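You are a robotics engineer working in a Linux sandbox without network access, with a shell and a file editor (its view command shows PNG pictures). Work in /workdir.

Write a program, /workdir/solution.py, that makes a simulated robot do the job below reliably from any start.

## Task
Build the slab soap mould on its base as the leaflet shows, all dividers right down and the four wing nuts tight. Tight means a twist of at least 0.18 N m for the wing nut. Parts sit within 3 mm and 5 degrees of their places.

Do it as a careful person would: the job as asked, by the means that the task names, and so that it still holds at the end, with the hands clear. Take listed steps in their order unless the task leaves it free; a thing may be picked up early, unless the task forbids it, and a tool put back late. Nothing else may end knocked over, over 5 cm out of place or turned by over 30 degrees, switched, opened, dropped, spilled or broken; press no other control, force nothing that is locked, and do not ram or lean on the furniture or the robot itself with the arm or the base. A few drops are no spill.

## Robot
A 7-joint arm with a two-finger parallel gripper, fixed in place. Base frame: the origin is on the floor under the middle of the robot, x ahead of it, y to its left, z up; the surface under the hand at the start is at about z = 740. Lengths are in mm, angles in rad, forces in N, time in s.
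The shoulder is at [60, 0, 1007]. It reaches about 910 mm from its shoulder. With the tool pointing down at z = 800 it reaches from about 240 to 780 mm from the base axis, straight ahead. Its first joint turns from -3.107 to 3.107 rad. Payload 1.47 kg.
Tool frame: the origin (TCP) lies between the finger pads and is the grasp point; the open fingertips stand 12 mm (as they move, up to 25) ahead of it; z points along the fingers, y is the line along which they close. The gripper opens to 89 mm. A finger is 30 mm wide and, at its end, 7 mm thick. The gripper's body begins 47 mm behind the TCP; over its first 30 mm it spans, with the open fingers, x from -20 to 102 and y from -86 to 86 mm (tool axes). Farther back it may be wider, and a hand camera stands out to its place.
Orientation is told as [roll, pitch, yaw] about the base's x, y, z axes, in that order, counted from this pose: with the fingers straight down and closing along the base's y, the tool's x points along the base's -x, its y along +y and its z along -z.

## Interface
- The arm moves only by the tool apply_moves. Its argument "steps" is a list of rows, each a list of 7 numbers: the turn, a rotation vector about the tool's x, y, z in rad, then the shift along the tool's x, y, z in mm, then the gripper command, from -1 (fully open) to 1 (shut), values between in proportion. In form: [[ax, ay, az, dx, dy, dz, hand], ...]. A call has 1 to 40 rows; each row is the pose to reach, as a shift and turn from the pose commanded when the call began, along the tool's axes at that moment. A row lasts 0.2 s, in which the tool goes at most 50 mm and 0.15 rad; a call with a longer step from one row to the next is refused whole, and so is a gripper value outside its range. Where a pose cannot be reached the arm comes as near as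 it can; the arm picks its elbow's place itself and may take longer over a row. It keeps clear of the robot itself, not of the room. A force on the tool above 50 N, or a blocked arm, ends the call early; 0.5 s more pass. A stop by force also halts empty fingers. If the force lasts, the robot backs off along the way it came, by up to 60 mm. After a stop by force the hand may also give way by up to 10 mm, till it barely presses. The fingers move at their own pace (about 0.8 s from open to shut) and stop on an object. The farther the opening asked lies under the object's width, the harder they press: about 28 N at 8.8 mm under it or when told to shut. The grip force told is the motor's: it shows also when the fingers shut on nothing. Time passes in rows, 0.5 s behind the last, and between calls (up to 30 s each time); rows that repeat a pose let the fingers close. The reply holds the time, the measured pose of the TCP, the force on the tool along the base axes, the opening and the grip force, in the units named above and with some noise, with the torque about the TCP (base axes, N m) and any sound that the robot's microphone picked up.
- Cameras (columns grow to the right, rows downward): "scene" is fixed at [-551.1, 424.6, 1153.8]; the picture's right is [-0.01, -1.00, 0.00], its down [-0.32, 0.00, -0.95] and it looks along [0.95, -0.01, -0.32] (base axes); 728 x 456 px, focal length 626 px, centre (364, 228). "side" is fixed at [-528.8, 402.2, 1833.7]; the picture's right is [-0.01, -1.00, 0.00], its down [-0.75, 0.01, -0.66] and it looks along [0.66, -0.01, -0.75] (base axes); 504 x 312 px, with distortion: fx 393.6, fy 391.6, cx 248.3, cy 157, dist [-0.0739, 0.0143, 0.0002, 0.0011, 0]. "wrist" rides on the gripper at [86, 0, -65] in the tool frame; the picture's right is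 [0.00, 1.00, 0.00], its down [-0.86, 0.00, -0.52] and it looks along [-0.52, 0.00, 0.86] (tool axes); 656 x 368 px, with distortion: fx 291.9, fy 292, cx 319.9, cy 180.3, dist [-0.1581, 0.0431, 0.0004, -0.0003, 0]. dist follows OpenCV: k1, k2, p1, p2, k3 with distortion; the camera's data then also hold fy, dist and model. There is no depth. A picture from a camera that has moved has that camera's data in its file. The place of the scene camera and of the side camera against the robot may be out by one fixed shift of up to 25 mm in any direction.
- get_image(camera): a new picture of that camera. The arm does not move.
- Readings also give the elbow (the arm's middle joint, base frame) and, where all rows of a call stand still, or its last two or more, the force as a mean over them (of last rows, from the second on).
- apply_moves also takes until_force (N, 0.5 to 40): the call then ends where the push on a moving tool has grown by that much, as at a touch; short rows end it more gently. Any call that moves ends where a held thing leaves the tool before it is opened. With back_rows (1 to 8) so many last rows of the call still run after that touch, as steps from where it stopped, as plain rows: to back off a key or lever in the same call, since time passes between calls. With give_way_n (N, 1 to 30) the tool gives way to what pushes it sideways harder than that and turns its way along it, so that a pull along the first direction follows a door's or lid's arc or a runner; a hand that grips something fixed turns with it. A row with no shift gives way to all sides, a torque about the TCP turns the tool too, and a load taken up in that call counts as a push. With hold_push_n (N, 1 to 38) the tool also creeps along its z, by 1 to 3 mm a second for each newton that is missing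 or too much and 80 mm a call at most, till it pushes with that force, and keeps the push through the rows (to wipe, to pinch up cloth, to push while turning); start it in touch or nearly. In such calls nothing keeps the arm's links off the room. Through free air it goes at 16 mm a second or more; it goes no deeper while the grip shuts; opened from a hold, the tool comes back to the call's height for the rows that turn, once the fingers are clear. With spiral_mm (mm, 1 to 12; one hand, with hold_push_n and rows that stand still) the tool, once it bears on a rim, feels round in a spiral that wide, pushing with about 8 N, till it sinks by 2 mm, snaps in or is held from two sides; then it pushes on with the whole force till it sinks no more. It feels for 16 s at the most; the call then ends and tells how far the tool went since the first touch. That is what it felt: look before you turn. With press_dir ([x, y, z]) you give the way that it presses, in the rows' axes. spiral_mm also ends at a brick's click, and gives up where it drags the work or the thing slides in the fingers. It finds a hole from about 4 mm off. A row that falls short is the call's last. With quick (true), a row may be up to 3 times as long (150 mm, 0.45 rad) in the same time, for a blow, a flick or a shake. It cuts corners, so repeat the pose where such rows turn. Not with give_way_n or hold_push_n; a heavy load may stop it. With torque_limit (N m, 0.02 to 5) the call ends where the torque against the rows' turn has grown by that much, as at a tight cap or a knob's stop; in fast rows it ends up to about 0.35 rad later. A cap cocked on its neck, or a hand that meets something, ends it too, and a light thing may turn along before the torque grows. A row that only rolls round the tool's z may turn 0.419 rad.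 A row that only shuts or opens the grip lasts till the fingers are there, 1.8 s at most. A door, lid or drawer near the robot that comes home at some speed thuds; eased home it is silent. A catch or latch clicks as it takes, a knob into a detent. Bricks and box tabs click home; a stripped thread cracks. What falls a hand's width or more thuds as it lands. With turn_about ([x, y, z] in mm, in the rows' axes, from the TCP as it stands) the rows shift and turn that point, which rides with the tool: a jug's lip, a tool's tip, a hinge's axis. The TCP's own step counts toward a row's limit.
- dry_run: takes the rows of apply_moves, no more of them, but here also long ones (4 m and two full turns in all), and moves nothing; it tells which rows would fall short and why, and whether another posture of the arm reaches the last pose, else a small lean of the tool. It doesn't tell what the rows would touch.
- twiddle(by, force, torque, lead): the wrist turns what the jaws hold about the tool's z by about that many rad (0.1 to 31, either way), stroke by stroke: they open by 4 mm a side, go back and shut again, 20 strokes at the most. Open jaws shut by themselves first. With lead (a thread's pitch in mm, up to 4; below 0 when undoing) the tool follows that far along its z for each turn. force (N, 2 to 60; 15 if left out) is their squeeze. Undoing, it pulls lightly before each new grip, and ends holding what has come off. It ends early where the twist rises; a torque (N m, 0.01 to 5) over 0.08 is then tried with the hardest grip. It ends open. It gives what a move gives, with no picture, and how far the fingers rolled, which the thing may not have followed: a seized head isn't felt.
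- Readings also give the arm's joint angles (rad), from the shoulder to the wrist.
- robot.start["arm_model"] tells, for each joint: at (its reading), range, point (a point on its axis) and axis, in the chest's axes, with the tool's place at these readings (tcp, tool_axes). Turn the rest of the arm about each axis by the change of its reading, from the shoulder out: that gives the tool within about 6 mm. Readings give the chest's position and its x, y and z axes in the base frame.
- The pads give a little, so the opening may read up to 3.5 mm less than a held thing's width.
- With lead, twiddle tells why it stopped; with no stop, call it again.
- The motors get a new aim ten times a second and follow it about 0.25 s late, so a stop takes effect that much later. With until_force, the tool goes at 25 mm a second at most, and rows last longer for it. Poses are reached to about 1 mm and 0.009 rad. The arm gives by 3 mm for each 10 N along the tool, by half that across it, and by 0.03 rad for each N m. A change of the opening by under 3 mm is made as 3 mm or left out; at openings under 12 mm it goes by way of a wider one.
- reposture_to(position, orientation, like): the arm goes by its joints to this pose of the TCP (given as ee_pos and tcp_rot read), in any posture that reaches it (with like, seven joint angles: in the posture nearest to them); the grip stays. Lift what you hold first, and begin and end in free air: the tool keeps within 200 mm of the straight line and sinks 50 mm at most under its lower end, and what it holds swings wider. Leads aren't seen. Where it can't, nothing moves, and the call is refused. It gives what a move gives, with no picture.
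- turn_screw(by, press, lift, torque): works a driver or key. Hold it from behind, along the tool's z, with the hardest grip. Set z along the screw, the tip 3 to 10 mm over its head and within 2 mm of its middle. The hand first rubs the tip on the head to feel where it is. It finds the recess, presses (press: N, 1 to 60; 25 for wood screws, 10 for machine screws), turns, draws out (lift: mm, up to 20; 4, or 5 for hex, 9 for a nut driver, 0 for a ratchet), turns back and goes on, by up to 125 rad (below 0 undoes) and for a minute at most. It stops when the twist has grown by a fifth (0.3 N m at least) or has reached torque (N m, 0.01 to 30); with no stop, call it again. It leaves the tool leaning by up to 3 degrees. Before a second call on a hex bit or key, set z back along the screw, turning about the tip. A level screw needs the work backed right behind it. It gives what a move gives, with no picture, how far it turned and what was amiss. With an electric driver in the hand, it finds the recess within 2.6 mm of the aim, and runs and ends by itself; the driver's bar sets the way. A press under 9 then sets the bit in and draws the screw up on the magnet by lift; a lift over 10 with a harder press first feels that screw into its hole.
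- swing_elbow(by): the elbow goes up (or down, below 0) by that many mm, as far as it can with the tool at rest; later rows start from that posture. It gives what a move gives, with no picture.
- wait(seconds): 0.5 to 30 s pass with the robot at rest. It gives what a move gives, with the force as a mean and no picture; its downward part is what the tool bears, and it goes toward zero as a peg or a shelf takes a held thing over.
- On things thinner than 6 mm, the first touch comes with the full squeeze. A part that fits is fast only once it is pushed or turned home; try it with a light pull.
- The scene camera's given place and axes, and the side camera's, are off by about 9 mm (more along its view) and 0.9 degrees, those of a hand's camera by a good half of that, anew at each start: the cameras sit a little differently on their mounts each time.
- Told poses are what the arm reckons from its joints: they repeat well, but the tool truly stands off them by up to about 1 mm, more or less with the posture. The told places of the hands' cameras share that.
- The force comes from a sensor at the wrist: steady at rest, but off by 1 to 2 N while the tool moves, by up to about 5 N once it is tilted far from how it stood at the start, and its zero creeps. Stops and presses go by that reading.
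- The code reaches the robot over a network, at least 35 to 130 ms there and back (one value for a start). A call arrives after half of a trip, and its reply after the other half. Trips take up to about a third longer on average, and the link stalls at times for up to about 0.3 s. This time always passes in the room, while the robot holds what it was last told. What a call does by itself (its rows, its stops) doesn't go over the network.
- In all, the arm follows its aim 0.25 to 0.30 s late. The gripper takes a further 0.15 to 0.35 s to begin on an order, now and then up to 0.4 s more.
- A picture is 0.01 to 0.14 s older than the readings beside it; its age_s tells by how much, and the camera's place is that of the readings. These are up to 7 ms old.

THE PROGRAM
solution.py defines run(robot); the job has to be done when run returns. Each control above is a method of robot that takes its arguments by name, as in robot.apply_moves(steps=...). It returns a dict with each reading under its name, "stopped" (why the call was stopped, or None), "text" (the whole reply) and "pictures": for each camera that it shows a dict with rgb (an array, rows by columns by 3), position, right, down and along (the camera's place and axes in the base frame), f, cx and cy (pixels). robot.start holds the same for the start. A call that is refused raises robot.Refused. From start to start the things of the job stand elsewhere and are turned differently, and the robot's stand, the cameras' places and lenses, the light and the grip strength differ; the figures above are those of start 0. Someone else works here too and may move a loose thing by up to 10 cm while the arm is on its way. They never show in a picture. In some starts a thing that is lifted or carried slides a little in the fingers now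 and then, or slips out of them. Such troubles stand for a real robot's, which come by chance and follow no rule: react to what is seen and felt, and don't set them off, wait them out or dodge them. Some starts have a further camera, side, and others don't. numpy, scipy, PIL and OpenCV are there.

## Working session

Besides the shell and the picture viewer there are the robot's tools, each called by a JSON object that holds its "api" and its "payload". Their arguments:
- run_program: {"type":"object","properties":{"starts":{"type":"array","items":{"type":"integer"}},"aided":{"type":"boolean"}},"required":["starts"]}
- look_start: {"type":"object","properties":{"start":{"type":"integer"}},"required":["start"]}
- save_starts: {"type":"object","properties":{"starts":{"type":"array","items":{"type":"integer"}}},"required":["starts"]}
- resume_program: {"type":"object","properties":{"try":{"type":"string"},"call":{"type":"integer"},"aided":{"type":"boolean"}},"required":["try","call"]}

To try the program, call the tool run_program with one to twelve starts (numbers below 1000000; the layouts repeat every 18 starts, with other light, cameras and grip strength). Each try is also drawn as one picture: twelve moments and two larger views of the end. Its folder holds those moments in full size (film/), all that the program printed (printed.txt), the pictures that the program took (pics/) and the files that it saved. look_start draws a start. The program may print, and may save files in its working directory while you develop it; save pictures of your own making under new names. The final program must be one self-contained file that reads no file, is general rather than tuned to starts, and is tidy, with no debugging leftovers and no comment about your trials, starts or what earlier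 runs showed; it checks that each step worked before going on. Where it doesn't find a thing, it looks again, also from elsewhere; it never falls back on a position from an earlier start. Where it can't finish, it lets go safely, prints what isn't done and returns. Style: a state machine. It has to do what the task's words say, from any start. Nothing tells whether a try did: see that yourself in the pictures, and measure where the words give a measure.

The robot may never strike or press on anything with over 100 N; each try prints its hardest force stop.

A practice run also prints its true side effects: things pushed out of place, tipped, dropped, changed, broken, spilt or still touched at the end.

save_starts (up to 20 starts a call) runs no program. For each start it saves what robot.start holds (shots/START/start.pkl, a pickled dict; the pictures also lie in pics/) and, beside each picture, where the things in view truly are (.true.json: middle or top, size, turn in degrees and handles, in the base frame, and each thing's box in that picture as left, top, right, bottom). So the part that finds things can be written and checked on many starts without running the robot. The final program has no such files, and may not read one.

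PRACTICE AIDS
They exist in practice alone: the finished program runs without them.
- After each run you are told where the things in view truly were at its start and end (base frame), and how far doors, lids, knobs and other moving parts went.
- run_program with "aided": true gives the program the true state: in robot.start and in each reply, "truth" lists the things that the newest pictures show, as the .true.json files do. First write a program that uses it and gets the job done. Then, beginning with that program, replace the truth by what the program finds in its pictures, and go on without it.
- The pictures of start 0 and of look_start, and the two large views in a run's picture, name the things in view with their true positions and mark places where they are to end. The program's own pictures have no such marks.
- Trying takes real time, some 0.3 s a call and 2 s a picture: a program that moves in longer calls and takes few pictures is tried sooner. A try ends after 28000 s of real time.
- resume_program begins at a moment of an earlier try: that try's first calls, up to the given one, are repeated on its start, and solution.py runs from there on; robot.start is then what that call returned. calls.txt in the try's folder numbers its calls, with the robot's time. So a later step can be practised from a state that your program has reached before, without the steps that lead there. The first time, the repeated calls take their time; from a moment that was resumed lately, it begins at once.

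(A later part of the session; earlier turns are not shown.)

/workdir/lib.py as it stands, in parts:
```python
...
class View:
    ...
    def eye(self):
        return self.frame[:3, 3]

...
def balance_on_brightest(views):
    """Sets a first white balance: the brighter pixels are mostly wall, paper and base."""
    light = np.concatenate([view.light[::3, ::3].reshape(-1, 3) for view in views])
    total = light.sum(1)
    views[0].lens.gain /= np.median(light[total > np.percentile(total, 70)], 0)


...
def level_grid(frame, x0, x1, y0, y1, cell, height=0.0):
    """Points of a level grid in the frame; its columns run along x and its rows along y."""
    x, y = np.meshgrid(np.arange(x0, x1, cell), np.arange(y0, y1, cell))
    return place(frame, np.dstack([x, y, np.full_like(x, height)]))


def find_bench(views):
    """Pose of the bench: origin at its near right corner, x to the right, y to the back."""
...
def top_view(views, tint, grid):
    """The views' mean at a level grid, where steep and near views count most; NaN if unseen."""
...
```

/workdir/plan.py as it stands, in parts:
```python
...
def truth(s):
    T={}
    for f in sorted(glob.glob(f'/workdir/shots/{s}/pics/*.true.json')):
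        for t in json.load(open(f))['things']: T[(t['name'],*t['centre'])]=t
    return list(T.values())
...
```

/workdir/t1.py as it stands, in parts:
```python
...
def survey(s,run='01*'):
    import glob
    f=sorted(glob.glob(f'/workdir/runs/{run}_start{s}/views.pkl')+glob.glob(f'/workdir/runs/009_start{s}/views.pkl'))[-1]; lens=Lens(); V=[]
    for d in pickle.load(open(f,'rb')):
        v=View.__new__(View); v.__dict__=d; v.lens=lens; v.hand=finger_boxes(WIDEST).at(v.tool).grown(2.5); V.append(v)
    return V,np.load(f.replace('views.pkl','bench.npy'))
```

```bash
cd /workdir; cat src/00_head.py src/10_geometry.py src/20_kinematics.py src/30_parts.py
```

```text
"""Builds the slab soap mould: boards, dividers, clamp bars and wing nuts.

Lengths are in mm and angles in rad. A pose is a 4 x 4 matrix in the robot's base frame.
A part's own frame has its origin in the middle of its underside, x along its length,
z up and, for the boards, the grooves on +y.
"""
import heapq
import itertools
import math

import cv2
import numpy as np
from scipy import ndimage
from scipy.spatial.transform import Rotation

TABLE = 740.0
UP = np.array([0.0, 0.0, 1.0])


class Setback(Exception):
    """A step did not work; it may be tried again."""


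# ---------------------------------------------------------------- geometry

def spin(vector):
    """Rotation matrix of a rotation vector."""
    return cv2.Rodrigues(np.asarray(vector, float))[0]


def spin_of(matrix):
    """Rotation vector of a rotation matrix or of a pose."""
    return Rotation.from_matrix(matrix[..., :3, :3]).as_rotvec()


def pose(x=0.0, y=0.0, z=0.0, yaw=0.0, pitch=0.0, roll=0.0):
    out = np.eye(4)
    out[:3, :3] = spin([0, 0, yaw]) @ spin([0, pitch, 0]) @ spin([roll, 0, 0])
    out[:3, 3] = x, y, z
    return out


def nudge(six):
    """Pose of a shift and a rotation vector."""
    out = np.eye(4)
    out[:3, :3] = spin(six[3:])
    out[:3, 3] = six[:3]
    return out


def inverse(frame):
    out = np.eye(4)
    out[:3, :3] = frame[:3, :3].T
    out[:3, 3] = -frame[:3, :3].T @ frame[:3, 3]
    return out


def place(frame, points):
    return np.asarray(points, float) @ frame[:3, :3].T + frame[:3, 3]


def lifted(frame, height):
    return pose(z=height) @ frame


def heading(frame):
    return math.atan2(frame[1, 0], frame[0, 0])


def wrap(angle, period=2 * math.pi):
    return (angle + period / 2) % period - period / 2


def apart(a, b):
    """Level distance between two poses."""
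    return float(np.linalg.norm(a[:2, 3] - b[:2, 3]))


def unit(vectors):
    return vectors / np.maximum(np.linalg.norm(vectors, axis=-1, keepdims=True), 1e-9)


class Boxes:
    """A set of boxes: their poses, half sizes and a skin that is laid round each."""

    def __init__(self, frames, halves, skins=0.0):
        self.frames = np.asarray(frames, float).reshape(-1, 4, 4)
        self.halves = np.asarray(halves, float).reshape(-1, 3)
        self.skins = np.zeros(len(self.halves)) + skins

    @classmethod
    def spanning(cls, *spans):
        """Boxes along the axes, each given as (x0, x1, y0, y1, z0, z1)."""
        spans = np.array(spans, float).reshape(-1, 3, 2)
        return cls([pose(*middle) for middle in spans.mean(2)], abs(np.diff(spans)) / 2)

    @classmethod
    def joined(cls, sets):
        sets = [cls([], []), *sets]
        return cls(*(np.concatenate([getattr(s, name) for s in sets])
                     for name in ("frames", "halves", "skins")))

    def at(self, frames):
        """The set as carried by one pose, or a copy of it for each of several poses."""
        frames = np.reshape(frames, (-1, 1, 4, 4))
        count = len(frames)
        return Boxes(frames @ self.frames, np.tile(self.halves, (count, 1)),
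                     np.tile(self.skins, count))

    def grown(self, skin):
        return Boxes(self.frames, self.halves, self.skins + skin)

    def gaps(self, others, enough=80.0):
        """For each box, a lower bound of its distance from all the others."""
        out = np.full(len(self.halves), enough)
        local = np.einsum("mji,nmj->nmi", others.frames[:, :3, :3],
                          self.frames[:, None, :3, 3] - others.frames[None, :, :3, 3])
        rough = np.linalg.norm(np.maximum(abs(local) - others.halves, 0), axis=2)
        rough -= (np.linalg.norm(self.halves, axis=1) + self.skins)[:, None] + others.skins
        i, j = np.nonzero(rough < enough)
        turn = np.einsum("kji,kjl->kil", self.frames[i, :3, :3], others.frames[j, :3, :3])
        mine = (abs(np.einsum("kil,kl->ki", turn, local[i, j])) - self.halves[i]
                - np.einsum("kil,kl->ki", abs(turn), others.halves[j]))
        theirs = (abs(local[i, j]) - others.halves[j]
                  - np.einsum("kil,ki->kl", abs(turn), self.halves[i]))
        gap = np.maximum(*(np.linalg.norm(np.maximum(g, 0), axis=1) + np.minimum(g.max(1), 0)
                           for g in (mine, theirs)))
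        np.minimum.at(out, i, gap - self.skins[i] - others.skins[j])
        return out

    def hide(self, eye, points):
        """Which of the points a box hides from the eye."""
        turn = self.frames[:, :3, :3]
        start = np.einsum("mji,mj->mi", turn, eye - self.frames[:, :3, 3])
        way = np.einsum("mji,nj->nmi", turn, points - eye)
        way[abs(way) < 1e-9] = 1e-9
        reach = (self.halves + self.skins[:, None]) * np.sign(way)
        enter, leave = ((-reach - start) / way).max(2), ((reach - start) / way).min(2)
        return ((enter < leave) & (enter < 1) & (leave > 0)).any(1)


# ---------------------------------------------------------------- the arm's build

FINGERS_DOWN = pose(pitch=math.pi)
CAMERA_IN_TOOL = np.array([[0, -0.8562, -0.5166, 86.3], [1, 0, 0, 0],
                           [0, -0.5166, 0.8562, -65.4], [0, 0, 0, 1.0]])
WIDEST = 88.8
JOINT_STEPS = np.array([[60, 0, 1007], [0, 0, 0], [0, 0, 293], [52.5, 0, 0],
                        [-77.5, 0, 342.5], [0, 0, 0], [-76, 0, 97]], float)
TOOL_ON_FLANGE = pose(z=149.8, yaw=math.pi)
SHOULDER = JOINT_STEPS[0]
LOWEST = np.array([-3.054, -2.024, -3.054, -0.052, -3.054, -1.658, -3.054])
HIGHEST = np.array([3.054, 2.059, 3.054, 3.159, 3.054, 3.106, 3.054])
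SWINGS = (0.0, -0.35, 0.35, -0.8, 0.8)
# Balls that cover the links: link, middle in that link's frame, radius.
LINK_BALLS = [(2, (0, 0, -140), 70), (2, (10, 0, -60), 70), (3, (0, 0, 0), 92),
              (3, (-60, 0, 70), 70), (4, (0, 0, -200), 55), (4, (0, 0, -140), 55),
              (4, (0, 0, -75), 64), (5, (0, 0, 0), 72), (6, (0, 0, -95), 56),
              (6, (0, 0, -45), 50), (6, (0, 0, 5), 46)]


def links(joints):
    """Poses of the seven links and of the tool for each row of joint angles."""
    joints = np.atleast_2d(joints)
    out = np.empty((len(joints), 8, 4, 4))
    frame = np.eye(4)
    for k in range(7):
        step = np.tile(np.eye(4), (len(joints), 1, 1))
        a, b = (2, 0) if k % 2 else (0, 1)
        step[:, a, a] = step[:, b, b] = np.cos(joints[:, k])
        step[:, b, a] = np.sin(joints[:, k])
        step[:, a, b] = -step[:, b, a]
        step[:, :3, 3] = JOINT_STEPS[k]
        out[:, k] = frame = frame @ step
    out[:, 7] = frame @ TOOL_ON_FLANGE
    return out


def solve_joints(tools, joints, rounds=25):
    """Joint angles for the tool poses, keeping the third joint; and which rows got there."""
    joints = np.array(joints, float)
    for _ in range(rounds):
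        chain = links(joints)
        miss = np.c_[(tools[:, :3, 3] - chain[:, 7, :3, 3]) / 300,
                     spin_of(tools[:, :3, :3] @ chain[:, 7, :3, :3].transpose(0, 2, 1))]
        axes = np.stack([chain[:, k, :3, 1 if k % 2 else 2] for k in range(7)], 1)
        arms = (chain[:, 7:, :3, 3] - chain[:, :7, :3, 3]) / 300
        slopes = np.concatenate([np.cross(axes, arms), axes], 2)
        slopes[:, 2] = 0
        normal = slopes @ slopes.transpose(0, 2, 1) + 1e-4 * np.eye(7)
        change = np.linalg.solve(normal, slopes @ miss[..., None])[..., 0]
        joints += change / np.maximum(1, abs(change).max(1, keepdims=True) / 0.4)
        joints[:, 3] = np.maximum(joints[:, 3], 0.5)
    joints[:, 4::2] = wrap(joints[:, 4::2])
    inside = (joints > LOWEST + 0.12) & (joints < HIGHEST - 0.12)
    return joints, inside.all(1) & (np.linalg.norm(miss, axis=1) < 1e-3) & (joints[:, 3] > 0.6)


def postures(tools, swing):
    """Elbow-up joint angles for the tool poses with the third joint at swing."""
    tools = np.reshape(tools, (-1, 4, 4))
    wrist = tools[:, :3, 3] - 247 * tools[:, :3, 2] - SHOULDER
    bearing = np.arctan2(wrist[:, 1], wrist[:, 0])
    seed = np.tile([0, 0.3, 0, 1.6, 0, 1.2, 0.0], (len(tools), 1))
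    seed[:, 2] = swing
    seed[:, 0] = bearing - 0.7 * seed[:, 2]
    seed[:, 6] = bearing - np.arctan2(tools[:, 1, 1], tools[:, 0, 1]) - math.pi / 2
    return solve_joints(tools, seed)


def tip_reach(opening):
    """How far the fingertips stand ahead of the TCP."""
    return math.sqrt(55 ** 2 - (35.5 - (WIDEST - opening) / 2) ** 2) - 30.0


def finger_boxes(opening):
    tip, half = tip_reach(opening), opening / 2
    spans = []
    for side in (-1, 1):
        spans += [(-15, 15, side * half, side * (half + 6.5), tip - 11, tip),
                  (-15, 15, side * half, side * (half + 12.5), tip - 45, tip - 11),
                  (-15, 15, side * half, side * (half + 28), tip - 65, tip - 45)]
    return Boxes.spanning(*spans)


def hand_boxes(opening):
    wide = 50 + 36 * opening / WIDEST
    body = Boxes.spanning((-20, 20, -wide, wide, -90, -40), (-36, 36, -50, 50, -140, -50),
                          (-54, -36, -25, 25, -120, -78), (68, 110, -22, 22, -102, -58),
                          (30, 80, -12, 12, -135, -85))
    return Boxes.joined([finger_boxes(opening), body])


def clearance(joints, hand, obstacles):
    """Least gap between the arm, with the given boxes on its tool, and the obstacles."""
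    chain = links(joints)
    count = len(chain)
    balls = np.stack([chain[:, link] @ pose(*middle) for link, middle, _ in LINK_BALLS], 1)
    radii = np.tile([ball[2] for ball in LINK_BALLS], count)
    arm = Boxes(balls, np.zeros((len(radii), 3)), radii)
    return np.minimum(arm.gaps(obstacles).reshape(count, -1).min(1),
                      hand.at(chain[:, 7]).gaps(obstacles).reshape(count, -1).min(1))


# ---------------------------------------------------------------- the parts

# Weights of red, green and blue under which a part's top outshines what lies round it.
PALE = (0.34, 0.33, 0.33)
WOOD = (0.7, 0.0, -0.7)
DARK_WOOD = (1.2, -1.4, -0.3)
GREEN = (-1.0, 2.0, -1.0)

PLATE = 21.5
STUD_TOP = 103.0
STUDS = [(x, y) for y in (-90.0, 90.0) for x in (-134.0, 134.0)]
CROSS_GROOVES = (-66.0, -22.0, 22.0, 66.0)
LONG_GROOVES = (-27.0, 27.0)
END_GROOVE = 114.0
RACK_FLOOR = 6.0


class Kind:
    """A kind of part: its solid and points along the rims of its top faces.

    A rim is (outline, height, drop): the face lies to the left of the outline, and the
    wall under it is drop deep.
    """

    def __init__(self, name, size, tint, spans, rims, spacing=4.0):
        self.name, self.size, self.tint = name, np.array(size, float), np.array(tint)
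        self.solid = Boxes.spanning(*spans)
        points, inward, drops = [], [], []
        for outline, height, drop in rims:
            corners = np.c_[np.array(outline, float), np.full(len(outline), height)]
            for a, b in zip(corners, np.roll(corners, -1, 0)):
                length = np.linalg.norm(b - a)
                count = max(round(length / spacing), 2 if length > 3.5 else 1)
                margin = min(1.5, length * 0.4) if count > 1 else length / 2
                for along in np.linspace(margin, length - margin, count):
                    points.append(a + (b - a) * along / length)
                    inward.append(np.cross(UP, b - a) / length)
                    drops.append(drop)
        self.points, self.inward, self.drops = map(np.array, (points, inward, drops))


def oblong(x0, x1, width):
    return [(x0, -width / 2), (x1, -width / 2), (x1, width / 2), (x0, width / 2)]


def hole(x, diameter):
    angles = -np.arange(12) * math.pi / 6
    return np.c_[np.cos(angles), np.sin(angles)] * diameter / 2 / math.cos(math.pi / 12) + (x, 0)


def board_kind(name, length, thick, grooves, depth, holes):
    outline = oblong(-length / 2, length / 2, thick)
    for x, width in sorted(grooves, reverse=True):
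        outline[-1:-1] = [(x + width / 2, thick / 2), (x + width / 2, thick / 2 - depth),
                          (x - width / 2, thick / 2 - depth), (x - width / 2, thick / 2)]
    rims = [(outline, 50, 50)] + [(hole(x, 9), 50, 50) for x in holes]
    solid = [(-length / 2, length / 2, -thick / 2, thick / 2, 0, 50)]
    return Kind(name, (length, thick, 50), WOOD, solid, rims)


def divider_kind(name, length, tab, slots, tint):
    cuts = sorted([-length / 2, length / 2, -tab / 2, tab / 2]
                  + [x + side for x in slots for side in (-2.5, 2.5)])
    rims = [(oblong(a, b, 4), 46, 46) for a, b in zip(cuts[::2], cuts[1::2])]
    rims.append((oblong(-tab / 2, tab / 2, 4), 66, 20))
    solid = [(-length / 2, length / 2, -2, 2, 0, 46), (-tab / 2, tab / 2, -2, 2, 46, 66)]
    return Kind(name, (length, 4, 66), tint, solid, rims, spacing=3.0)


BASE = Kind("base", (314, 210, PLATE), PALE,
            [(-158, 158, -106, 106, 0, PLATE)]
            + [(x - 4, x + 4, y - 4, y + 4, PLATE, STUD_TOP) for x, y in STUDS],
            [(oblong(-157, 157, 210), PLATE, PLATE)], spacing=6.0)
SIDE = board_kind("side board", 308, 22,
                  [(x, 5) for x in CROSS_GROOVES] + [(-END_GROOVE, 13), (END_GROOVE, 13)],
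                  5, (-134, 134))
END = board_kind("end board", 166, 12, [(x, 5) for x in LONG_GROOVES], 4, ())
LONG = divider_kind("long divider", 222, 26, CROSS_GROOVES, GREEN)
CROSS = divider_kind("cross divider", 166, 30, (), PALE)
BAR = Kind("clamp bar", (210, 40, 15), DARK_WOOD, [(-105, 105, -20, 20, 0, 15)],
           [(oblong(-105, 105, 40), 15, 15), (hole(-90, 10), 15, 15), (hole(90, 10), 15, 15)])
NUT = Kind("wing nut", (39, 16, 20), PALE,
           [(-8, 8, -8, 8, 0, 10), (-19.5, 19.5, -2, 2, 2, 20)], [])


class Part:
    """One part and where it is."""

    def __init__(self, kind, frame):
        self.kind, self.frame = kind, frame

    @property
    def solid(self):
        return self.kind.solid.at(self.frame)
```

```bash
cd /workdir; cat src/40_camera.py src/50_finding.py
```

```text
# ---------------------------------------------------------------- pictures

class Lens:
    """What is learnt about a camera: how it truly sits, and its white balance."""

    def __init__(self):
        self.mount = np.eye(4)
        self.gain = np.ones(3, np.float32)


class View:
    """A picture with its camera; for the wrist camera also the hand that is in it."""

    def __init__(self, picture, lens, tool=None, opening=WIDEST):
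        self.rgb, self.lens, self.tool = picture["rgb"], lens, tool
        axes = np.array([picture["right"], picture["down"], picture["along"]]).T
        self.told = nudge(np.r_[picture["position"], spin_of(axes)])
        self.focal = np.array([picture["f"], picture.get("fy", picture["f"])])
        self.centre = np.array([picture["cx"], picture["cy"]]) - 0.5
        self.dist = np.array(picture.get("dist", np.zeros(5)), float)
        self.size = np.array(self.rgb.shape[1::-1])
        self.jitter = np.eye(4)
        self.hand = Boxes([], []) if tool is None else finger_boxes(opening).at(tool).grown(2.5)

    @property
    def frame(self):
        return self.told @ self.lens.mount @ self.jitter

    @property
    def eye(self):
        return self.frame[:3, 3]

    @property
    def light(self):
        """The picture in linear light."""
        return (self.rgb.astype(np.float32) / 160) ** 2 * self.lens.gain

    def tinted(self, tint):
        return self.light @ np.float32(tint)

    def project(self, points):
        """Pixels of the points; far outside the picture for those beyond the lens's field."""
        local = place(inverse(self.frame), points)
        x, y = np.moveaxis(local[..., :2] / np.maximum(local[..., 2:], 1e-3), -1, 0)
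        r = x * x + y * y
        k1, k2, p1, p2, k3 = self.dist
        bend = 1 + r * (k1 + r * (k2 + r * k3))
        out = np.stack([x * bend + 2 * p1 * x * y + p2 * (r + 2 * x * x),
                        y * bend + 2 * p2 * x * y + p1 * (r + 2 * y * y)], -1)
        return np.where(r[..., None] < 3, out * self.focal + self.centre, -1e3)

    def shows(self, pixels, border=3):
        return ((pixels > border) & (pixels < self.size - 1 - border)).all(-1)

    def cover(self, boxes):
        """Mask of the pixels that the boxes cover."""
        mask = np.zeros(self.rgb.shape[:2], np.uint8)
        signs = np.array([s for s in itertools.product((-1, 0, 1), repeat=3) if any(s)])
        for frame, half, skin in zip(boxes.frames, boxes.halves, boxes.skins):
            pixels = self.project(place(frame, signs * (half + skin)))
            pixels = pixels[pixels[:, 0] != -1e3]
            if len(pixels) > 2:
                cv2.fillConvexPoly(mask, cv2.convexHull(np.int32(np.round(pixels))), 1)
        return mask > 0

    def at(self, image, points, hidden=None):
        """Values of an image of this view at a grid of points; NaN where it shows none."""
        blind = self.cover(self.hand) if hidden is None else self.cover(self.hand) | hidden
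        image = image.astype(np.float32)
        image[blind] = np.nan
        pixels = self.project(points).astype(np.float32)
        return cv2.remap(image, pixels, None, cv2.INTER_LINEAR,
                         borderMode=cv2.BORDER_CONSTANT, borderValue=(np.nan,) * 4)


class Edges:
    """The rims of a part in one view, and the picture's slopes across them."""

    STEP = 0.25

    def __init__(self, part, view, others, reach):
        kind, frame = part.kind, part.frame
        points, inward = place(frame, kind.points), kind.inward @ frame[:3, :3].T
        pixels = view.project(points)
        moves = np.stack([view.project(points + 0.05 * axis) - pixels for axis in np.eye(3)], -1)
        moves /= 0.05
        along = unit(np.einsum("nij,nj->ni", moves, np.cross(inward, frame[:3, 2])))
        across = np.c_[-along[:, 1], along[:, 0]]
        pull = np.einsum("ni,nij->nj", across, moves)
        sign = np.sign((pull * inward).sum(1))[:, None]
        across, pull = across * sign, pull * sign
        wall = -(pull @ frame[:3, 2]) * kind.drops
        clear = view.shows(pixels, reach + 2) & ~((wall < -0.4) & (wall > -3))
        clear &= ~Boxes.joined([others.grown(1.2), part.solid.grown(-0.3), view.hand]).hide(
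            view.eye, points)
        self.count = int(clear.sum())
        points, pixels, along, across, pull = (
            a[clear] for a in (points, pixels, along, across, pull))
        self.offsets = np.arange(-reach, reach + 0.01, self.STEP)
        self.slopes = self._slopes(view.tinted(kind.tint), pixels, along, across, reach)
        local = pull @ frame[:3, :3]
        self.by_part = np.c_[local, np.cross(kind.points[clear], local)]
        local = pull @ view.frame[:3, :3]
        self.by_camera = -np.c_[local, np.cross(place(inverse(view.frame), points), local)]

    def _slopes(self, image, pixels, along, across, reach):
        if not self.count:
            return np.zeros((0, len(self.offsets)))
        offsets = np.arange(-reach - 2, reach + 2.01, self.STEP)
        lines = pixels[:, None] + offsets[:, None] * across[:, None]
        profile = sum(cv2.remap(image, np.float32(lines + k * along[:, None]), None,
                                cv2.INTER_CUBIC) for k in (-0.8, 0, 0.8)) / 3
        return ndimage.gaussian_filter1d(profile, 2.6, order=1)[:, 8:-8] / self.STEP

    def support(self, changes):
        """How well the picture bears out each of some small changes of the part's pose."""
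        index = np.round((changes @ self.by_part.T - self.offsets[0]) / self.STEP).astype(int)
        inside = (index >= 0) & (index < len(self.offsets))
        strength = np.tanh(self.slopes / 0.12)
        return (strength[np.arange(self.count), index * inside] * inside).sum(1)

    def found(self, near):
        """Offsets in pixels of the strongest edges near the rims, and which are real."""
        slopes, rows = self.slopes, np.arange(self.count)
        peaks = (slopes[:, 1:-1] >= slopes[:, :-2]) & (slopes[:, 1:-1] > slopes[:, 2:])
        worth = peaks * slopes[:, 1:-1] * np.exp(-0.5 * (self.offsets[1:-1] / near) ** 2)
        best = worth.argmax(1) + 1
        a, b, c = (slopes[rows, best + k] for k in (-1, 0, 1))
        fine = np.clip((a - c) / (2 * np.minimum(a - 2 * b + c, -1e-9)), -1, 1)
        return self.offsets[best] + fine * self.STEP, (b > 0.02) & (worth.max(1) > 0)


def robust_solve(design, wanted, spread, so_far, tolerance):
    """Least squares that lets outliers go, with a prior of the given spread on the total."""
    change = np.zeros(len(spread))
    for k in range(8):
        scale = tolerance * max(1, 3 - k)
        weights = 1 / (1 + ((wanted - design @ change) / scale) ** 2) ** 2 / tolerance ** 2
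        normal = design.T @ (design * weights[:, None]) + np.diag(spread ** -2.0)
        change = np.linalg.solve(normal, design.T @ (weights * wanted) - so_far / spread ** 2)
    return change, np.sqrt(np.diag(np.linalg.inv(normal)))


def on_table(shift, turn):
    """Spread of a pose for a part that rests on something level."""
    return np.array([shift, shift, 1e-3, 1e-6, 1e-6, turn])


def fit(part, views, others, spread):
    """Moves the part onto its edges in the views, by up to about twice the spread.

    Returns the share of its rims that the pictures bear out, and the doubt that is left.
    """
    length = part.kind.size[0] / 2
    reaches = spread * [1, 1, 1, length, length, length]
    nearest = min(np.linalg.norm(view.eye - part.frame[:3, 3]) for view in views)
    scale = views[0].focal[0] / max(nearest - part.kind.size[2], 70)
    axes = [np.zeros(1)] * 6
    for k in np.argsort(-reaches)[:3]:
        axes[k] = np.linspace(-2, 2, 2 * min(int(1.4 * reaches[k] * scale), 10) + 1) * spread[k]
        axes[k] -= axes[k].mean()
    changes = np.array(list(itertools.product(*axes)))
    reach = min(math.ceil(3.5 * reaches.max() * scale) + 2, 40)
    support = sum(Edges(part, view, others, reach).support(changes) for view in views)
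    total = changes[np.argmax(support - 0.5 * ((changes / spread) ** 2).sum(1))]
    part.frame = part.frame @ nudge(total)
    for near in (3.0, 2.0, 1.2, 1.2):
        edges = [Edges(part, view, others, 5) for view in views]
        offsets, real = map(np.concatenate, zip(*(e.found(near) for e in edges)))
        design = np.concatenate([e.by_part for e in edges])[real]
        change, doubt = robust_solve(design, offsets[real], spread, total, near / 3)
        part.frame, total = part.frame @ nudge(change), total + change
    borne_out = (abs(offsets[real] - design @ change) < 0.8).sum()
    return borne_out / max(len(offsets), 25), doubt


def calibrate(parts, views, nears):
    """Fits the parts and the way the wrist camera truly sits on the hand, all at once."""
    lens = views[0].lens
    spread = np.r_[[8, 8, 12, 0.015, 0.015, 0.015],
                   np.tile([20, 20, 0.4, 1e-6, 1e-6, 0.1], len(parts)),
                   np.tile([0.2, 0.2, 0.2, 4e-4, 4e-4, 4e-4], len(views))]
    total = np.zeros(len(spread))
    for near in nears:
        rows, wanted = [], []
        for (i, part), (j, view) in itertools.product(enumerate(parts), enumerate(views)):
            others = Boxes.joined(p.solid for p in parts if p is not part)
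            edges = Edges(part, view, others, math.ceil(2 * near) + 1)
            offsets, real = edges.found(near)
            block = np.zeros((edges.count, len(spread) // 6, 6))
            block[:, 0] = block[:, 1 + len(parts) + j] = edges.by_camera
            block[:, 1 + i] = edges.by_part
            rows.append(block.reshape(-1, len(spread))[real])
            wanted.append(offsets[real])
        design, wanted = np.concatenate(rows), np.concatenate(wanted)
        change, _ = robust_solve(design, wanted, spread, total, near / 3)
        total += change
        steps = [nudge(six) for six in change.reshape(-1, 6)]
        lens.mount = lens.mount @ steps[0]
        for part, step in zip(parts, steps[1:]):
            part.frame = part.frame @ step
        for view, step in zip(views, steps[1 + len(parts):]):
            view.jitter = view.jitter @ step
    return float(np.median(abs(wanted - design @ change)))


# ---------------------------------------------------------------- finding things

BENCH_DEPTH = 700.0
WALL_GAP = 18.0


def balance_on_brightest(views):
    """Sets a first white balance: the brighter pixels are mostly wall, paper and base."""
    light = np.concatenate([view.light[::3, ::3].reshape(-1, 3) for view in views])
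    total = light.sum(1)
    views[0].lens.gain /= np.median(light[total > np.percentile(total, 70)], 0)


def bench_colour(view):
    """Mask of the pixels that have the blue of the bench."""
    red, green, blue = np.moveaxis(cv2.GaussianBlur(view.light, (0, 0), 0.8) + 0.004, -1, 0)
    return (blue > 1.75 * red) & (blue > 1.3 * green) & (blue > 0.03)


def level_grid(frame, x0, x1, y0, y1, cell, height=0.0):
    """Points of a level grid in the frame; its columns run along x and its rows along y."""
    x, y = np.meshgrid(np.arange(x0, x1, cell), np.arange(y0, y1, cell))
    return place(frame, np.dstack([x, y, np.full_like(x, height)]))


def find_bench(views):
    """Pose of the bench: origin at its near right corner, x to the right, y to the back."""
    grid = level_grid(pose(z=TABLE), -400, 1150, -700, 1150, 3.0)
    seen = np.array([view.at(bench_colour(view), grid) for view in views])
    blue = (np.nan_to_num(seen) > 0.5).any(0)
    blue = ndimage.binary_opening(blue, iterations=2)
    labels, _ = ndimage.label(ndimage.binary_dilation(blue, iterations=8))
    sizes = np.bincount(labels[blue], minlength=2)
    if sizes.max() < 3000:
        return None
    points = grid[blue & (labels == sizes.argmax())][:, :2]
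    best = (0, None)
    for yaw in np.radians(np.arange(-180, 45, 0.5)):
        depth = points @ [-math.sin(yaw), math.cos(yaw)]
        before = np.cumsum(np.bincount(np.int32(np.maximum(depth, 0) / 2), minlength=350))
        sharpness = before[56:350] - 1.3 * before[50:344]
        if sharpness.max() > best[0]:
            right = np.sort(points @ [math.cos(yaw), math.sin(yaw)])[-10]
            front = 2 * (51 + sharpness.argmax())
            best = (sharpness.max(), pose(z=TABLE, yaw=yaw) @ pose(right, front))
    return best[1]


def aimed_at(point, distance, yaw, pitch):
    """Tool pose whose camera looks at the point; the camera stands out towards yaw.

    The pitch swings the fingertips towards the camera's side: at 0.54 it looks straight down.
    """
    tool = pose(yaw=yaw + math.pi, pitch=pitch) @ FINGERS_DOWN
    camera = tool @ CAMERA_IN_TOOL
    return pose(*(point - distance * camera[:3, 2] - camera[:3, 3])) @ tool


def top_view(views, tint, grid):
    """The views' mean at a level grid, where steep and near views count most; NaN if unseen."""
    total, weights = 0.0, 1e-12
    for view in views:
        value = view.at(view.tinted(tint), grid)
        way = view.eye - grid
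        weight = np.isfinite(value) * (300 * way[..., 2] / (way ** 2).sum(-1)) ** 6
        total, weights = total + np.nan_to_num(value) * weight, weights + weight
    return np.float32(np.where(weights > 1e-6, total / weights, np.nan))


def oblongs(image, length, width, band, count):
    """The likeliest places of a bright oblong in an image: (column, row, angle), best first."""
    side = int(np.hypot(*image.shape))
    middle = np.array(image.shape[::-1]) / 2
    image = np.nan_to_num(image, nan=np.nanmedian(image))
    found = []
    for angle in np.arange(-math.pi / 2, math.pi / 2, min(0.04, 3.5 / length)):
        turn = spin([0, 0, angle])[:2, :2]
        back = np.c_[turn, middle - turn @ [side / 2, side / 2]]
        turned = cv2.warpAffine(image, back, (side, side), borderMode=cv2.BORDER_REPLICATE,
                                flags=cv2.INTER_LINEAR | cv2.WARP_INVERSE_MAP)
        along = cv2.blur(turned, (int(length / 3) | 1, 1))
        across = cv2.blur(turned, (1, int(width * 0.8) | 1))
        along = np.tanh(4 * (np.roll(along, -band, 0) - np.roll(along, band, 0)))
        across = np.tanh(4 * (np.roll(across, -band - 1, 1) - np.roll(across, band + 1, 1)))
        steps = [-sign * np.roll(along, (-sign * round(width / 2), round(k * length / 3)), (0, 1))
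                 for sign in (-1, 1) for k in (-1, 0, 1)]
        steps += [-sign * np.roll(across, -sign * round(length / 2), 1) for sign in (-1, 1)]
        score = np.minimum.reduce(steps) + sum(steps) / 8
        for _ in range(count):
            _, best, _, (x, y) = cv2.minMaxLoc(score)
            found.append((best, *(back @ [x, y, 1]), angle))
            cv2.circle(score, (x, y), int(width / 2 + 8), -9.0, -1)
    picked = []
    for _, x, y, angle in sorted(found, reverse=True):
        if len(picked) < count and all(math.hypot(x - a, y - b) > width / 2 + 8
                                       for a, b, _ in picked):
            picked.append((x, y, angle))
    return picked


def face_grooves(part, views):
    """Turns a board's pose round if the pictures show its grooves on the other side."""
    grooves = CROSS_GROOVES + (-END_GROOVE, END_GROOVE) if part.kind is SIDE else LONG_GROOVES
    inset = part.kind.size[1] / 2 - 2
    spots = place(part.frame, [[(x, y, 50) for x in grooves] for y in (inset, -inset)])
    grooved, plain = top_view(views, WOOD, spots)
    if np.nansum(grooved - plain) > 0:
        part.frame = part.frame @ pose(yaw=math.pi)


def find_parts(kind, count, views, area, known):
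    """Looks for parts of a kind in an area, given as (pose, x0, x1, y0, y1)."""
    frame, x0, x1, y0, y1 = area
    length, width, height = kind.size
    divider = kind in (LONG, CROSS)
    foot = RACK_FLOOR if divider else 0.0
    cell = 4.0 if kind is BASE else 1.0 if divider else 2.0
    grid = level_grid(frame, x0, x1, y0, y1, cell, foot + (46 if divider else height))
    image = top_view(views, kind.tint, grid)
    if not np.isfinite(image).any():
        return []
    others = Boxes.joined(part.solid for part in known)
    rated = []
    for column, row, angle in oblongs(image, length / cell, width / cell, 2, count + 4):
        part = Part(kind, frame @ pose(x0 + column * cell, y0 + row * cell, foot, angle))
        if kind in (SIDE, END):
            face_grooves(part, views)
        share, _ = fit(part, views, others, on_table(1.5 * cell, 0.015))
        rated.append((share, part))
    parts = []
    for share, part in sorted(rated, key=lambda pair: -pair[0]):
        taken = Boxes.joined(p.solid for p in [*known, *parts])
        print(kind.name, round(share, 2), part.frame[:2, 3], part.solid.gaps(taken).min().round())
        if share > 0.55 and len(parts) < count and part.solid.gaps(taken).min() > -1.5:
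            parts.append(part)
    return parts
```

```bash
cd /workdir; cat src/60_arm.py devtools.py x_survey.py t1.py t4.py build.py
```

```text
# ---------------------------------------------------------------- moving the arm

def best_posture(tools, hand, obstacles, room):
    """Joint angles for a row of tool poses, all with one swing of the elbow, or None."""
    best, best_worth = None, -math.inf
    for swing in SWINGS:
        joints, reached = postures(tools, swing)
        if not reached.all() or abs(np.diff(joints, axis=0)).max(initial=0) > 2.5:
            continue
        gap = clearance(joints, hand, obstacles).min()
        worth = min(gap, 30) - 10 * abs(swing) - 60 * max(abs(joints[:, 6]).max() - 2.7, 0)
        if gap >= room and worth > best_worth:
            best, best_worth = joints, worth
        if best_worth > 29:
            break
    return best


def plan_route(start, goal, hand, obstacles):
    """Joint waypoints from start to goal that keep away from the obstacles, or None."""
    ends = np.array([start, goal])
    end_gaps = clearance(ends, hand, obstacles)
    end_tools = links(ends)[:, 7]

    def length(a, b):
        return np.linalg.norm((a - b) * [500, 500, 200, 350, 150, 200, 110], axis=-1)

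    def is_free(a, b):
        joints = np.linspace(a, b, int(length(a, b) / 15) + 2)
        needed = (end_gaps - 2 + 0.15 * length(joints[:, None], ends)).min(1)
        return (clearance(joints, hand, obstacles) >= np.minimum(needed, 30)).all()

    if is_free(start, goal):
        return [goal]
    tools, seeds = [], []
    for tool, joints in zip(end_tools, ends):
        inward = unit(np.r_[SHOULDER[:2] - tool[:2, 3], 0])
        for rise, back in ((50, 0), (120, 0), (60, 40), (120, 80), (200, 120), (60, 160)):
            tools.append(pose(*(inward * back + UP * rise)) @ tool)
            seeds.append(joints)
    near_ends, reached = solve_joints(np.array(tools), seeds)
    upright = np.array([[first, 0, bearing - first, 1.6, 0, 1.54, roll]
                        for bearing in np.linspace(-0.4, 1.7, 8) for roll in ends[:, 6]
                        for first in (start[0], bearing) if abs(bearing - first) < 2.9])
    nodes = np.concatenate([near_ends[reached], upright])
    nodes = np.concatenate([ends, nodes[clearance(nodes, hand, obstacles) > 12]])
    queue, done = [(0.0, 0.0, [0])], set()
    while queue:
        _, cost, path = heapq.heappop(queue)
        here = path[-1]
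        if here in done or (here and not is_free(nodes[path[-2]], nodes[here])):
            continue
        if here == 1:
            return list(nodes[path[1:]])
        done.add(here)
        for k in set(range(len(nodes))) - done:
            so_far = cost + length(nodes[here], nodes[k]) + 100
            heapq.heappush(queue, (so_far + length(nodes[k], goal), so_far, path + [k]))
    return None


class Arm:
    """The robot's controls in terms of poses, with its newest readings."""

    def __init__(self, robot):
        self.robot = robot
        self.lens = Lens()
        self.read(robot.start)
        self.aim = self.tool.copy()
        self.opening = self.width

    def read(self, reply):
        roll, pitch, yaw = reply["tcp_rot"]
        self.tool = pose(*reply["ee_pos"], yaw, pitch, roll) @ FINGERS_DOWN
        self.joints = np.array(reply["joint angles"])
        self.force, self.torque = np.array(reply["ft_force"]), np.array(reply["torque"])
        self.width, self.stopped = reply["grip_width"], reply["stopped"]

    def follow(self, poses, **options):
        """Takes the tool through the poses, a row each. Tells whether it got to the end."""
        shut = min(max(1 - 2 * self.opening / WIDEST, -1), 1)
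        shifts = [inverse(self.aim) @ frame for frame in poses]
        rows = [[*map(float, spin_of(shift)), *map(float, shift[:3, 3]), shut] for shift in shifts]
        self.read(self.robot.apply_moves(steps=rows, **options))
        start, self.aim = self.aim, poses[-1]
        if self.stopped:
            way = unit(self.aim[:3, 3] - start[:3, 3])
            self.aim = pose(*(way * (way @ (self.tool[:3, 3] - self.aim[:3, 3])))) @ self.aim
        miss = inverse(self.aim) @ self.tool
        if np.linalg.norm(miss[:3, 3]) > 12 or np.linalg.norm(spin_of(miss)) > 0.04:
            self.aim = self.tool.copy()
            return False
        return not self.stopped

    def glide(self, goal, step=25.0, turn=0.12, **options):
        """Takes the tool to the goal along a straight line."""
        shift = inverse(self.aim) @ goal
        six = np.r_[shift[:3, 3], spin_of(shift)]
        count = int(max(np.linalg.norm(six[:3]) / step, np.linalg.norm(six[3:]) / turn)) + 1
        poses = [self.aim @ nudge(six * k / count) for k in range(1, count + 1)]
        return all(self.follow(poses[k:k + 40], **options) for k in range(0, count, 40))

    def rise(self, height, **options):
        return self.glide(lifted(self.aim, height), **options)

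    def set_opening(self, opening):
        self.opening = opening
        self.follow([self.aim] * 2)

    def travel(self, goal, hand, obstacles):
        """Goes to the goal's joint angles round the obstacles."""
        route = plan_route(self.joints, goal, hand, obstacles)
        if route is None:
            raise Setback("no clear way for the arm")
        for start, end in zip([self.joints] + route, route):
            count = int(abs(end - start)[:6].max() / 0.9) + 1
            for joints in np.linspace(start, end, count + 1)[1:]:
                self.repose(joints)

    def repose(self, joints):
        goal = links(joints)[0, 7]
        angles = Rotation.from_matrix((goal @ FINGERS_DOWN)[:3, :3]).as_euler("xyz")
        self.read(self.robot.reposture_to(position=goal[:3, 3].tolist(),
                                          orientation=angles.tolist(), like=joints.tolist()))
        self.aim = self.tool.copy() if self.stopped else goal
        if self.stopped:
            raise Setback(f"the arm was stopped on its way ({self.stopped})")

    def rest(self, seconds=0.5):
        self.read(self.robot.wait(seconds=seconds))

    def picture(self):
        self.rest()
        picture = self.robot.get_image(camera="wrist")["pictures"]["wrist"]
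        return View(picture, self.lens, self.tool, max(self.width, 0))


# ================= dev only
import pickle, time, os, json, sys
np.set_printoptions(precision=2, suppress=True, linewidth=190)
KINDS={'mould base':BASE,'side board':SIDE,'end board':END,'long divider':LONG,'cross divider':CROSS,'clamp bar':BAR,'wing nut':NUT}
def parts_of(T):
    return [Part(KINDS[t['name']],pose(*t['centre'][:2],t['foot_top_z'][0],np.radians(t['yaw']+90*(t['name']=='clamp bar')))) for t in T if t['name'] in KINDS]
class Spy:
    def __init__(s,robot,verbose=True):
        s.r=robot; s.start=robot.start; s.Refused=robot.Refused; s.n=0; s.verbose=verbose; s.last=robot.start; s.t0=time.time()
    def __getattr__(s,name):
        f=getattr(s.r,name)
        def call(**k):
            s.n+=1; t=time.time()
            try: r=f(**k)
            except s.Refused as e:
                print(f'#{s.n} {name} REFUSED {e}'); raise
            if 'truth' in r: s.truth=r['truth']
            if name!='get_image': s.last=r
            if s.verbose and name not in('get_image','wait','dry_run'):
                o={a:b for a,b in k.items() if a not in('steps','position','orientation','like')}
                x=[l for l in r['text'].split('\n') if not any(l.startswith(a) for a in ('time_s','ee_pos','tcp_rot','ft_force','torque','grip_','joint angles','elbow','chest','mean force'))]
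                print(f"#{s.n} {name[:6]} n={len(k.get('steps',[]))} {o or ''} t={r['time_s']:.0f} ({time.time()-t:.1f}) p={r['ee_pos']} r={r['tcp_rot']} F={r['ft_force']} M={r['torque']} w={r['grip_width']} {r['grip_force']} q={np.round(r['joint angles'],2)}",' '.join(x)[:300])
            return r
        return call
def fmt(f): return f'({f[0,3]:.2f},{f[1,3]:.2f},{f[2,3]:.2f} | {1000*spin_of(f).round(4)})'
def run(robot):
    robot=Spy(robot,False); arm=Arm(robot)
    fixed=[View(robot.start['pictures']['scene'],Lens())]
    balance_on_brightest(fixed)
    bench=find_bench(fixed)
    obst=Boxes.spanning((WALL_GAP-10,500,-1500,1200,-800,1500),(-2500,500,BENCH_DEPTH,1200,-800,1500),(-2500,0,0,BENCH_DEPTH,-40,150),(-2500,0,250,BENCH_DEPTH,-40,275)).at(bench)
    hand=hand_boxes(WIDEST); print('start gap',clearance(arm.joints,hand,obst))
    x,y,z=(inverse(bench)@arm.tool)[:3,3]
    arm.glide(pose(*(bench[:3,0]*min(-220-x,0)+UP*max(320-z,0)))@arm.aim); print('then',clearance(arm.joints,hand,obst),arm.joints)
    views=[]
    h=heading(bench)
    for x,y,dist,yaw,pitch in [(-130,200,420,0,.54),(-260,260,420,0,.54),(-420,240,420,0,.45),(-300,230,440,90,.54),(-480,300,440,90,.6),(-660,220,440,90,.54),(-480,240,420,180,.54),(-620,240,420,180,.54),(-760,220,420,180,.54),(-900,220,440,180,.7)]:
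        T=aimed_at(place(bench,[x,y,0]),dist,h+math.radians(yaw),pitch)
        q=best_posture(T,hand,obst,15)
        if q is None: print('skip',x,y,yaw); continue
        try: arm.travel(q[0],hand,obst)
        except (Setback,robot.Refused) as e: print('FAIL',e); continue
        if abs(arm.joints-q[0]).max()>.3: print("qerr",arm.joints,q[0])
        views.append(arm.picture())
    pickle.dump([(v.__dict__|{'lens':None,'hand':None}) for v in views],open('views.pkl','wb')); np.save('bench.npy',bench)
    print('real',time.time()-robot.t0)
from lib import *
import pickle,time
from plan import truth
np.set_printoptions(precision=3,suppress=True,linewidth=170)
KINDS={'mould base':BASE,'side board':SIDE,'end board':END,'long divider':LONG,'cross divider':CROSS,'clamp bar':BAR}
def parts_of(T):
    return [Part(KINDS[t['name']],pose(*t['centre'][:2],t['foot_top_z'][0],np.radians(t['yaw']+90*(t['name']=='clamp bar')))) for t in T if t['name'] in KINDS]
def loadv(f,lens):
    out=[]
    for s in pickle.load(open(f,'rb')):
        v=View(s['pictures']['wrist'],lens); out.append(View(s['pictures']['wrist'],lens,v.told@inverse(CAMERA_IN_TOOL)))
    return out
if __name__=='__main__':
    lens=Lens(); V=loadv('runs/004_start0/shots.pkl',lens); P=parts_of(truth(0))
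    t=time.time(); print(calibrate(P[:1],V[:9],(8,5,3,2,1.2)),lens.mount[:3,3],np.degrees(spin_of(lens.mount)),P[0].frame[:3,3],time.time()-t)
    for p in P:
        f=p.frame; t=time.time(); r=fit(p,V[:22],Boxes.joined(q.solid for q in P if q is not p),on_table(1.5,.015)); d=inverse(f)@p.frame
        print(p.kind.name,round(r[0],2),r[1][[0,1,5]],d[:3,3],round(np.degrees(heading(d)),2),round(time.time()-t,2))
    t=time.time(); print(calibrate(P,V[:22],(2,1.2,1.2)),lens.mount[:3,3],np.degrees(spin_of(lens.mount)),[round(p.frame[2,3],2) for p in P],time.time()-t)
    for p in P:
        out=[]
        for i,v in enumerate(V[:22]):
            q=Part(p.kind,p.frame@pose(2,-2,0,.02)); r=fit(q,[v],Boxes.joined(q.solid for q in P if q is not p),on_table(2,.02)); d=inverse(p.frame)@q.frame
            if r[0]>.5 and r[1][0]<.4: out.append(f'{i}:{r[0]:.2f}({d[0,3]:.2f},{d[1,3]:.2f},{1000*heading(d):.1f})')
        print(p.kind.name,' '.join(out))
def survey(s,run='01*'):
    import glob
    f=sorted(glob.glob(f'/workdir/runs/{run}_start{s}/views.pkl')+glob.glob(f'/workdir/runs/009_start{s}/views.pkl'))[-1]; lens=Lens(); V=[]
    for d in pickle.load(open(f,'rb')):
        v=View.__new__(View); v.__dict__=d; v.lens=lens; v.hand=finger_boxes(WIDEST).at(v.tool).grown(2.5); V.append(v)
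    return V,np.load(f.replace('views.pkl','bench.npy'))
from t1 import *
import sys
for s in map(int,sys.argv[1:]):
    V,b=survey(s)
    if not V: continue
    balance_on_brightest(V); T=parts_of(truth(s)); t=time.time()
    b=find_bench(V); area=(b,-1100,0,0,560)
    P=find_parts(BASE,1,V,area,[]); print('cal',calibrate(P,V,(8,5,3,2,1.2)),time.time()-t)
    g=level_grid(P[0].frame,-110,110,-70,70,10,PLATE); V[0].lens.gain/=[np.nanmedian(top_view(V,c,g)) for c in np.eye(3)]
    for k,n in((SIDE,2),(END,2),(BAR,2),(LONG,2),(CROSS,4)):
        P+=find_parts(k,n,V,area if k not in(LONG,CROSS) else (b,-400,0,100,520),P); print(time.time()-t)
    out=[]
    for q in T:
        c=[p for p in P if p.kind is q.kind]
        if not c: out.append('MISSING '+q.kind.name); continue
        p=min(c,key=lambda p:apart(p.frame,q.frame)); d=inverse(q.frame)@p.frame; a=np.degrees(wrap(heading(d),np.pi*(2 if q.kind in(SIDE,END) else 1)))
        if apart(p.frame,q.frame)>1.8 or abs(a)>1.2: out.append(f'{q.kind.name} {d[:2,3].round(1)} {a:.1f}')
    print('RESULT',s,out,round(time.time()-t))
import sys,glob
def source(): return ''.join(open(f).read() for f in sorted(glob.glob('/workdir/src/[0-9]*.py'))).rstrip()+'\n'
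if __name__=='__main__':
    s=source(); open('/workdir/lib.py','w').write(s)
    if len(sys.argv)>1 and sys.argv[1]!='lib':
        if sys.argv[1]=='final': open('/workdir/solution.py','w').write(s)
        else: open('/workdir/solution.py','w').write(s+'\n\n'+open('/workdir/devtools.py').read()+'\n\n'+open(sys.argv[1]).read())
```

View /workdir/start0/pics/000_side.png

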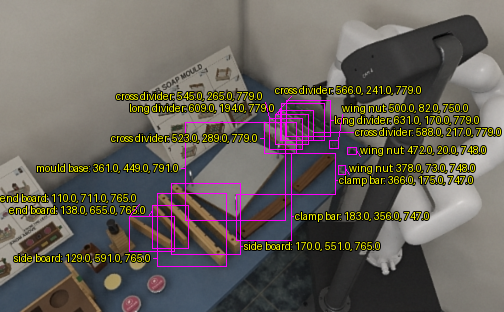

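```bash
cd /workdir; cat > tv.py <<'E'
from t1 import *
import sys
ims=[]
for s in map(int,sys.argv[1:]):
    V,b=survey(s)
    balance_on_brightest(V); b=find_bench(V)
    g=level_grid(b,-1100,60,-30,700,1.5,10)
    im=np.dstack([top_view(V,c,g) for c in np.eye(3)])
    im=np.clip(np.sqrt(np.nan_to_num(im).clip(0))*200,0,255).astype(np.uint8)[::-1].copy()
    cv2.putText(im,str(s),(5,25),0,1,(255,255,0),2)
    ims.append(im)
while len(ims)%2: ims.append(ims[0]*0)
cv2.imwrite('v/m.jpg',np.vstack([np.hstack(ims[i:i+2]) for i in range(0,len(ims),2)])[...,::-1])
E
python3 build.py lib; python3 tv.py 0 12 13 15; python3 -c "
from plan import truth
for t in truth(0): print(t)"
```

```text
{'name': 'mould base', 'centre': [361.0, 449.0, 791.0], 'size': [316.0, 212.0, 103.0], 'yaw': -33.0, 'tilt': 0, 'foot_top_z': [740.0, 843.0], 'box': [457, -21, 665, 208]}
{'name': 'side board', 'centre': [170.0, 551.0, 765.0], 'size': [308.0, 22.0, 50.0], 'yaw': -136.0, 'tilt': 0, 'foot_top_z': [740.0, 790.0]}
{'name': 'end board', 'centre': [138.0, 655.0, 765.0], 'size': [166.0, 12.0, 50.0], 'yaw': -137.0, 'tilt': 0, 'foot_top_z': [740.0, 790.0]}
{'name': 'clamp bar', 'centre': [183.0, 356.0, 747.0], 'size': [40.0, 210.0, 15.0], 'yaw': -139.0, 'tilt': 0, 'foot_top_z': [740.0, 755.0]}
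{'name': 'side board', 'centre': [129.0, 591.0, 765.0], 'size': [308.0, 22.0, 50.0], 'yaw': -137.0, 'tilt': 0, 'foot_top_z': [740.0, 790.0]}
{'name': 'end board', 'centre': [110.0, 711.0, 765.0], 'size': [166.0, 12.0, 50.0], 'yaw': -123.0, 'tilt': 0, 'foot_top_z': [740.0, 790.0]}
{'name': 'clamp bar', 'centre': [366.0, 175.0, 747.0], 'size': [40.0, 210.0, 15.0], 'yaw': 46.0, 'tilt': 0, 'foot_top_z': [740.0, 755.0], 'box': [290, -27, 456, 106]}
{'name': 'long divider', 'centre': [609.0, 194.0, 779.0], 'size': [222.0, 4.0, 66.0], 'yaw': 42.0, 'tilt': 0, 'foot_top_z': [746.0, 812.0], 'box': [320, 161, 430, 283]}
{'name': 'long divider', 'centre': [631.0, 170.0, 779.0], 'size': [222.0, 4.0, 66.0], 'yaw': 42.0, 'tilt': 0, 'foot_top_z': [746.0, 812.0], 'box': [299, 176, 411, 293]}
{'name': 'cross divider', 'centre': [523.0, 289.0, 779.0], 'size': [166.0, 4.0, 66.0], 'yaw': 42.0, 'tilt': 0, 'foot_top_z': [746.0, 812.0], 'box': [425, 109, 504, 223]}
{'name': 'cross divider', 'centre': [545.0, 265.0, 779.0], 'size': [166.0, 4.0, 66.0], 'yaw': 42.0, 'tilt': 0, 'foot_top_z': [746.0, 812.0], 'box': [401, 126, 482, 238]}
{'name': 'cross divider', 'centre': [566.0, 241.0, 779.0], 'size': [166.0, 4.0, 66.0], 'yaw': 42.0, 'tilt': 0, 'foot_top_z': [746.0, 812.0], 'box': [377, 144, 461, 250]}
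{'name': 'cross divider', 'centre': [588.0, 217.0, 779.0], 'size': [166.0, 4.0, 66.0], 'yaw': 42.0, 'tilt': 0, 'foot_top_z': [746.0, 812.0], 'box': [356, 160, 440, 263]}
{'name': 'wing nut', 'centre': [378.0, 73.0, 748.0], 'size': [39.0, 16.0, 20.0], 'yaw': 5.0, 'tilt': 90, 'foot_top_z': [740.0, 756.0], 'box': [259, 1, 286, 46]}
{'name': 'wing nut', 'centre': [472.0, 20.0, 748.0], 'size': [39.0, 16.0, 20.0], 'yaw': -73.0, 'tilt': 90, 'foot_top_z': [740.0, 756.0], 'box': [211, 104, 246, 129]}
{'name': 'wing nut', 'centre': [500.0, 82.0, 750.0], 'size': [39.0, 16.0, 20.0], 'yaw': 37.0, 'tilt': 0, 'foot_top_z': [740.0, 760.0], 'box': [274, 128, 300, 157]}
```

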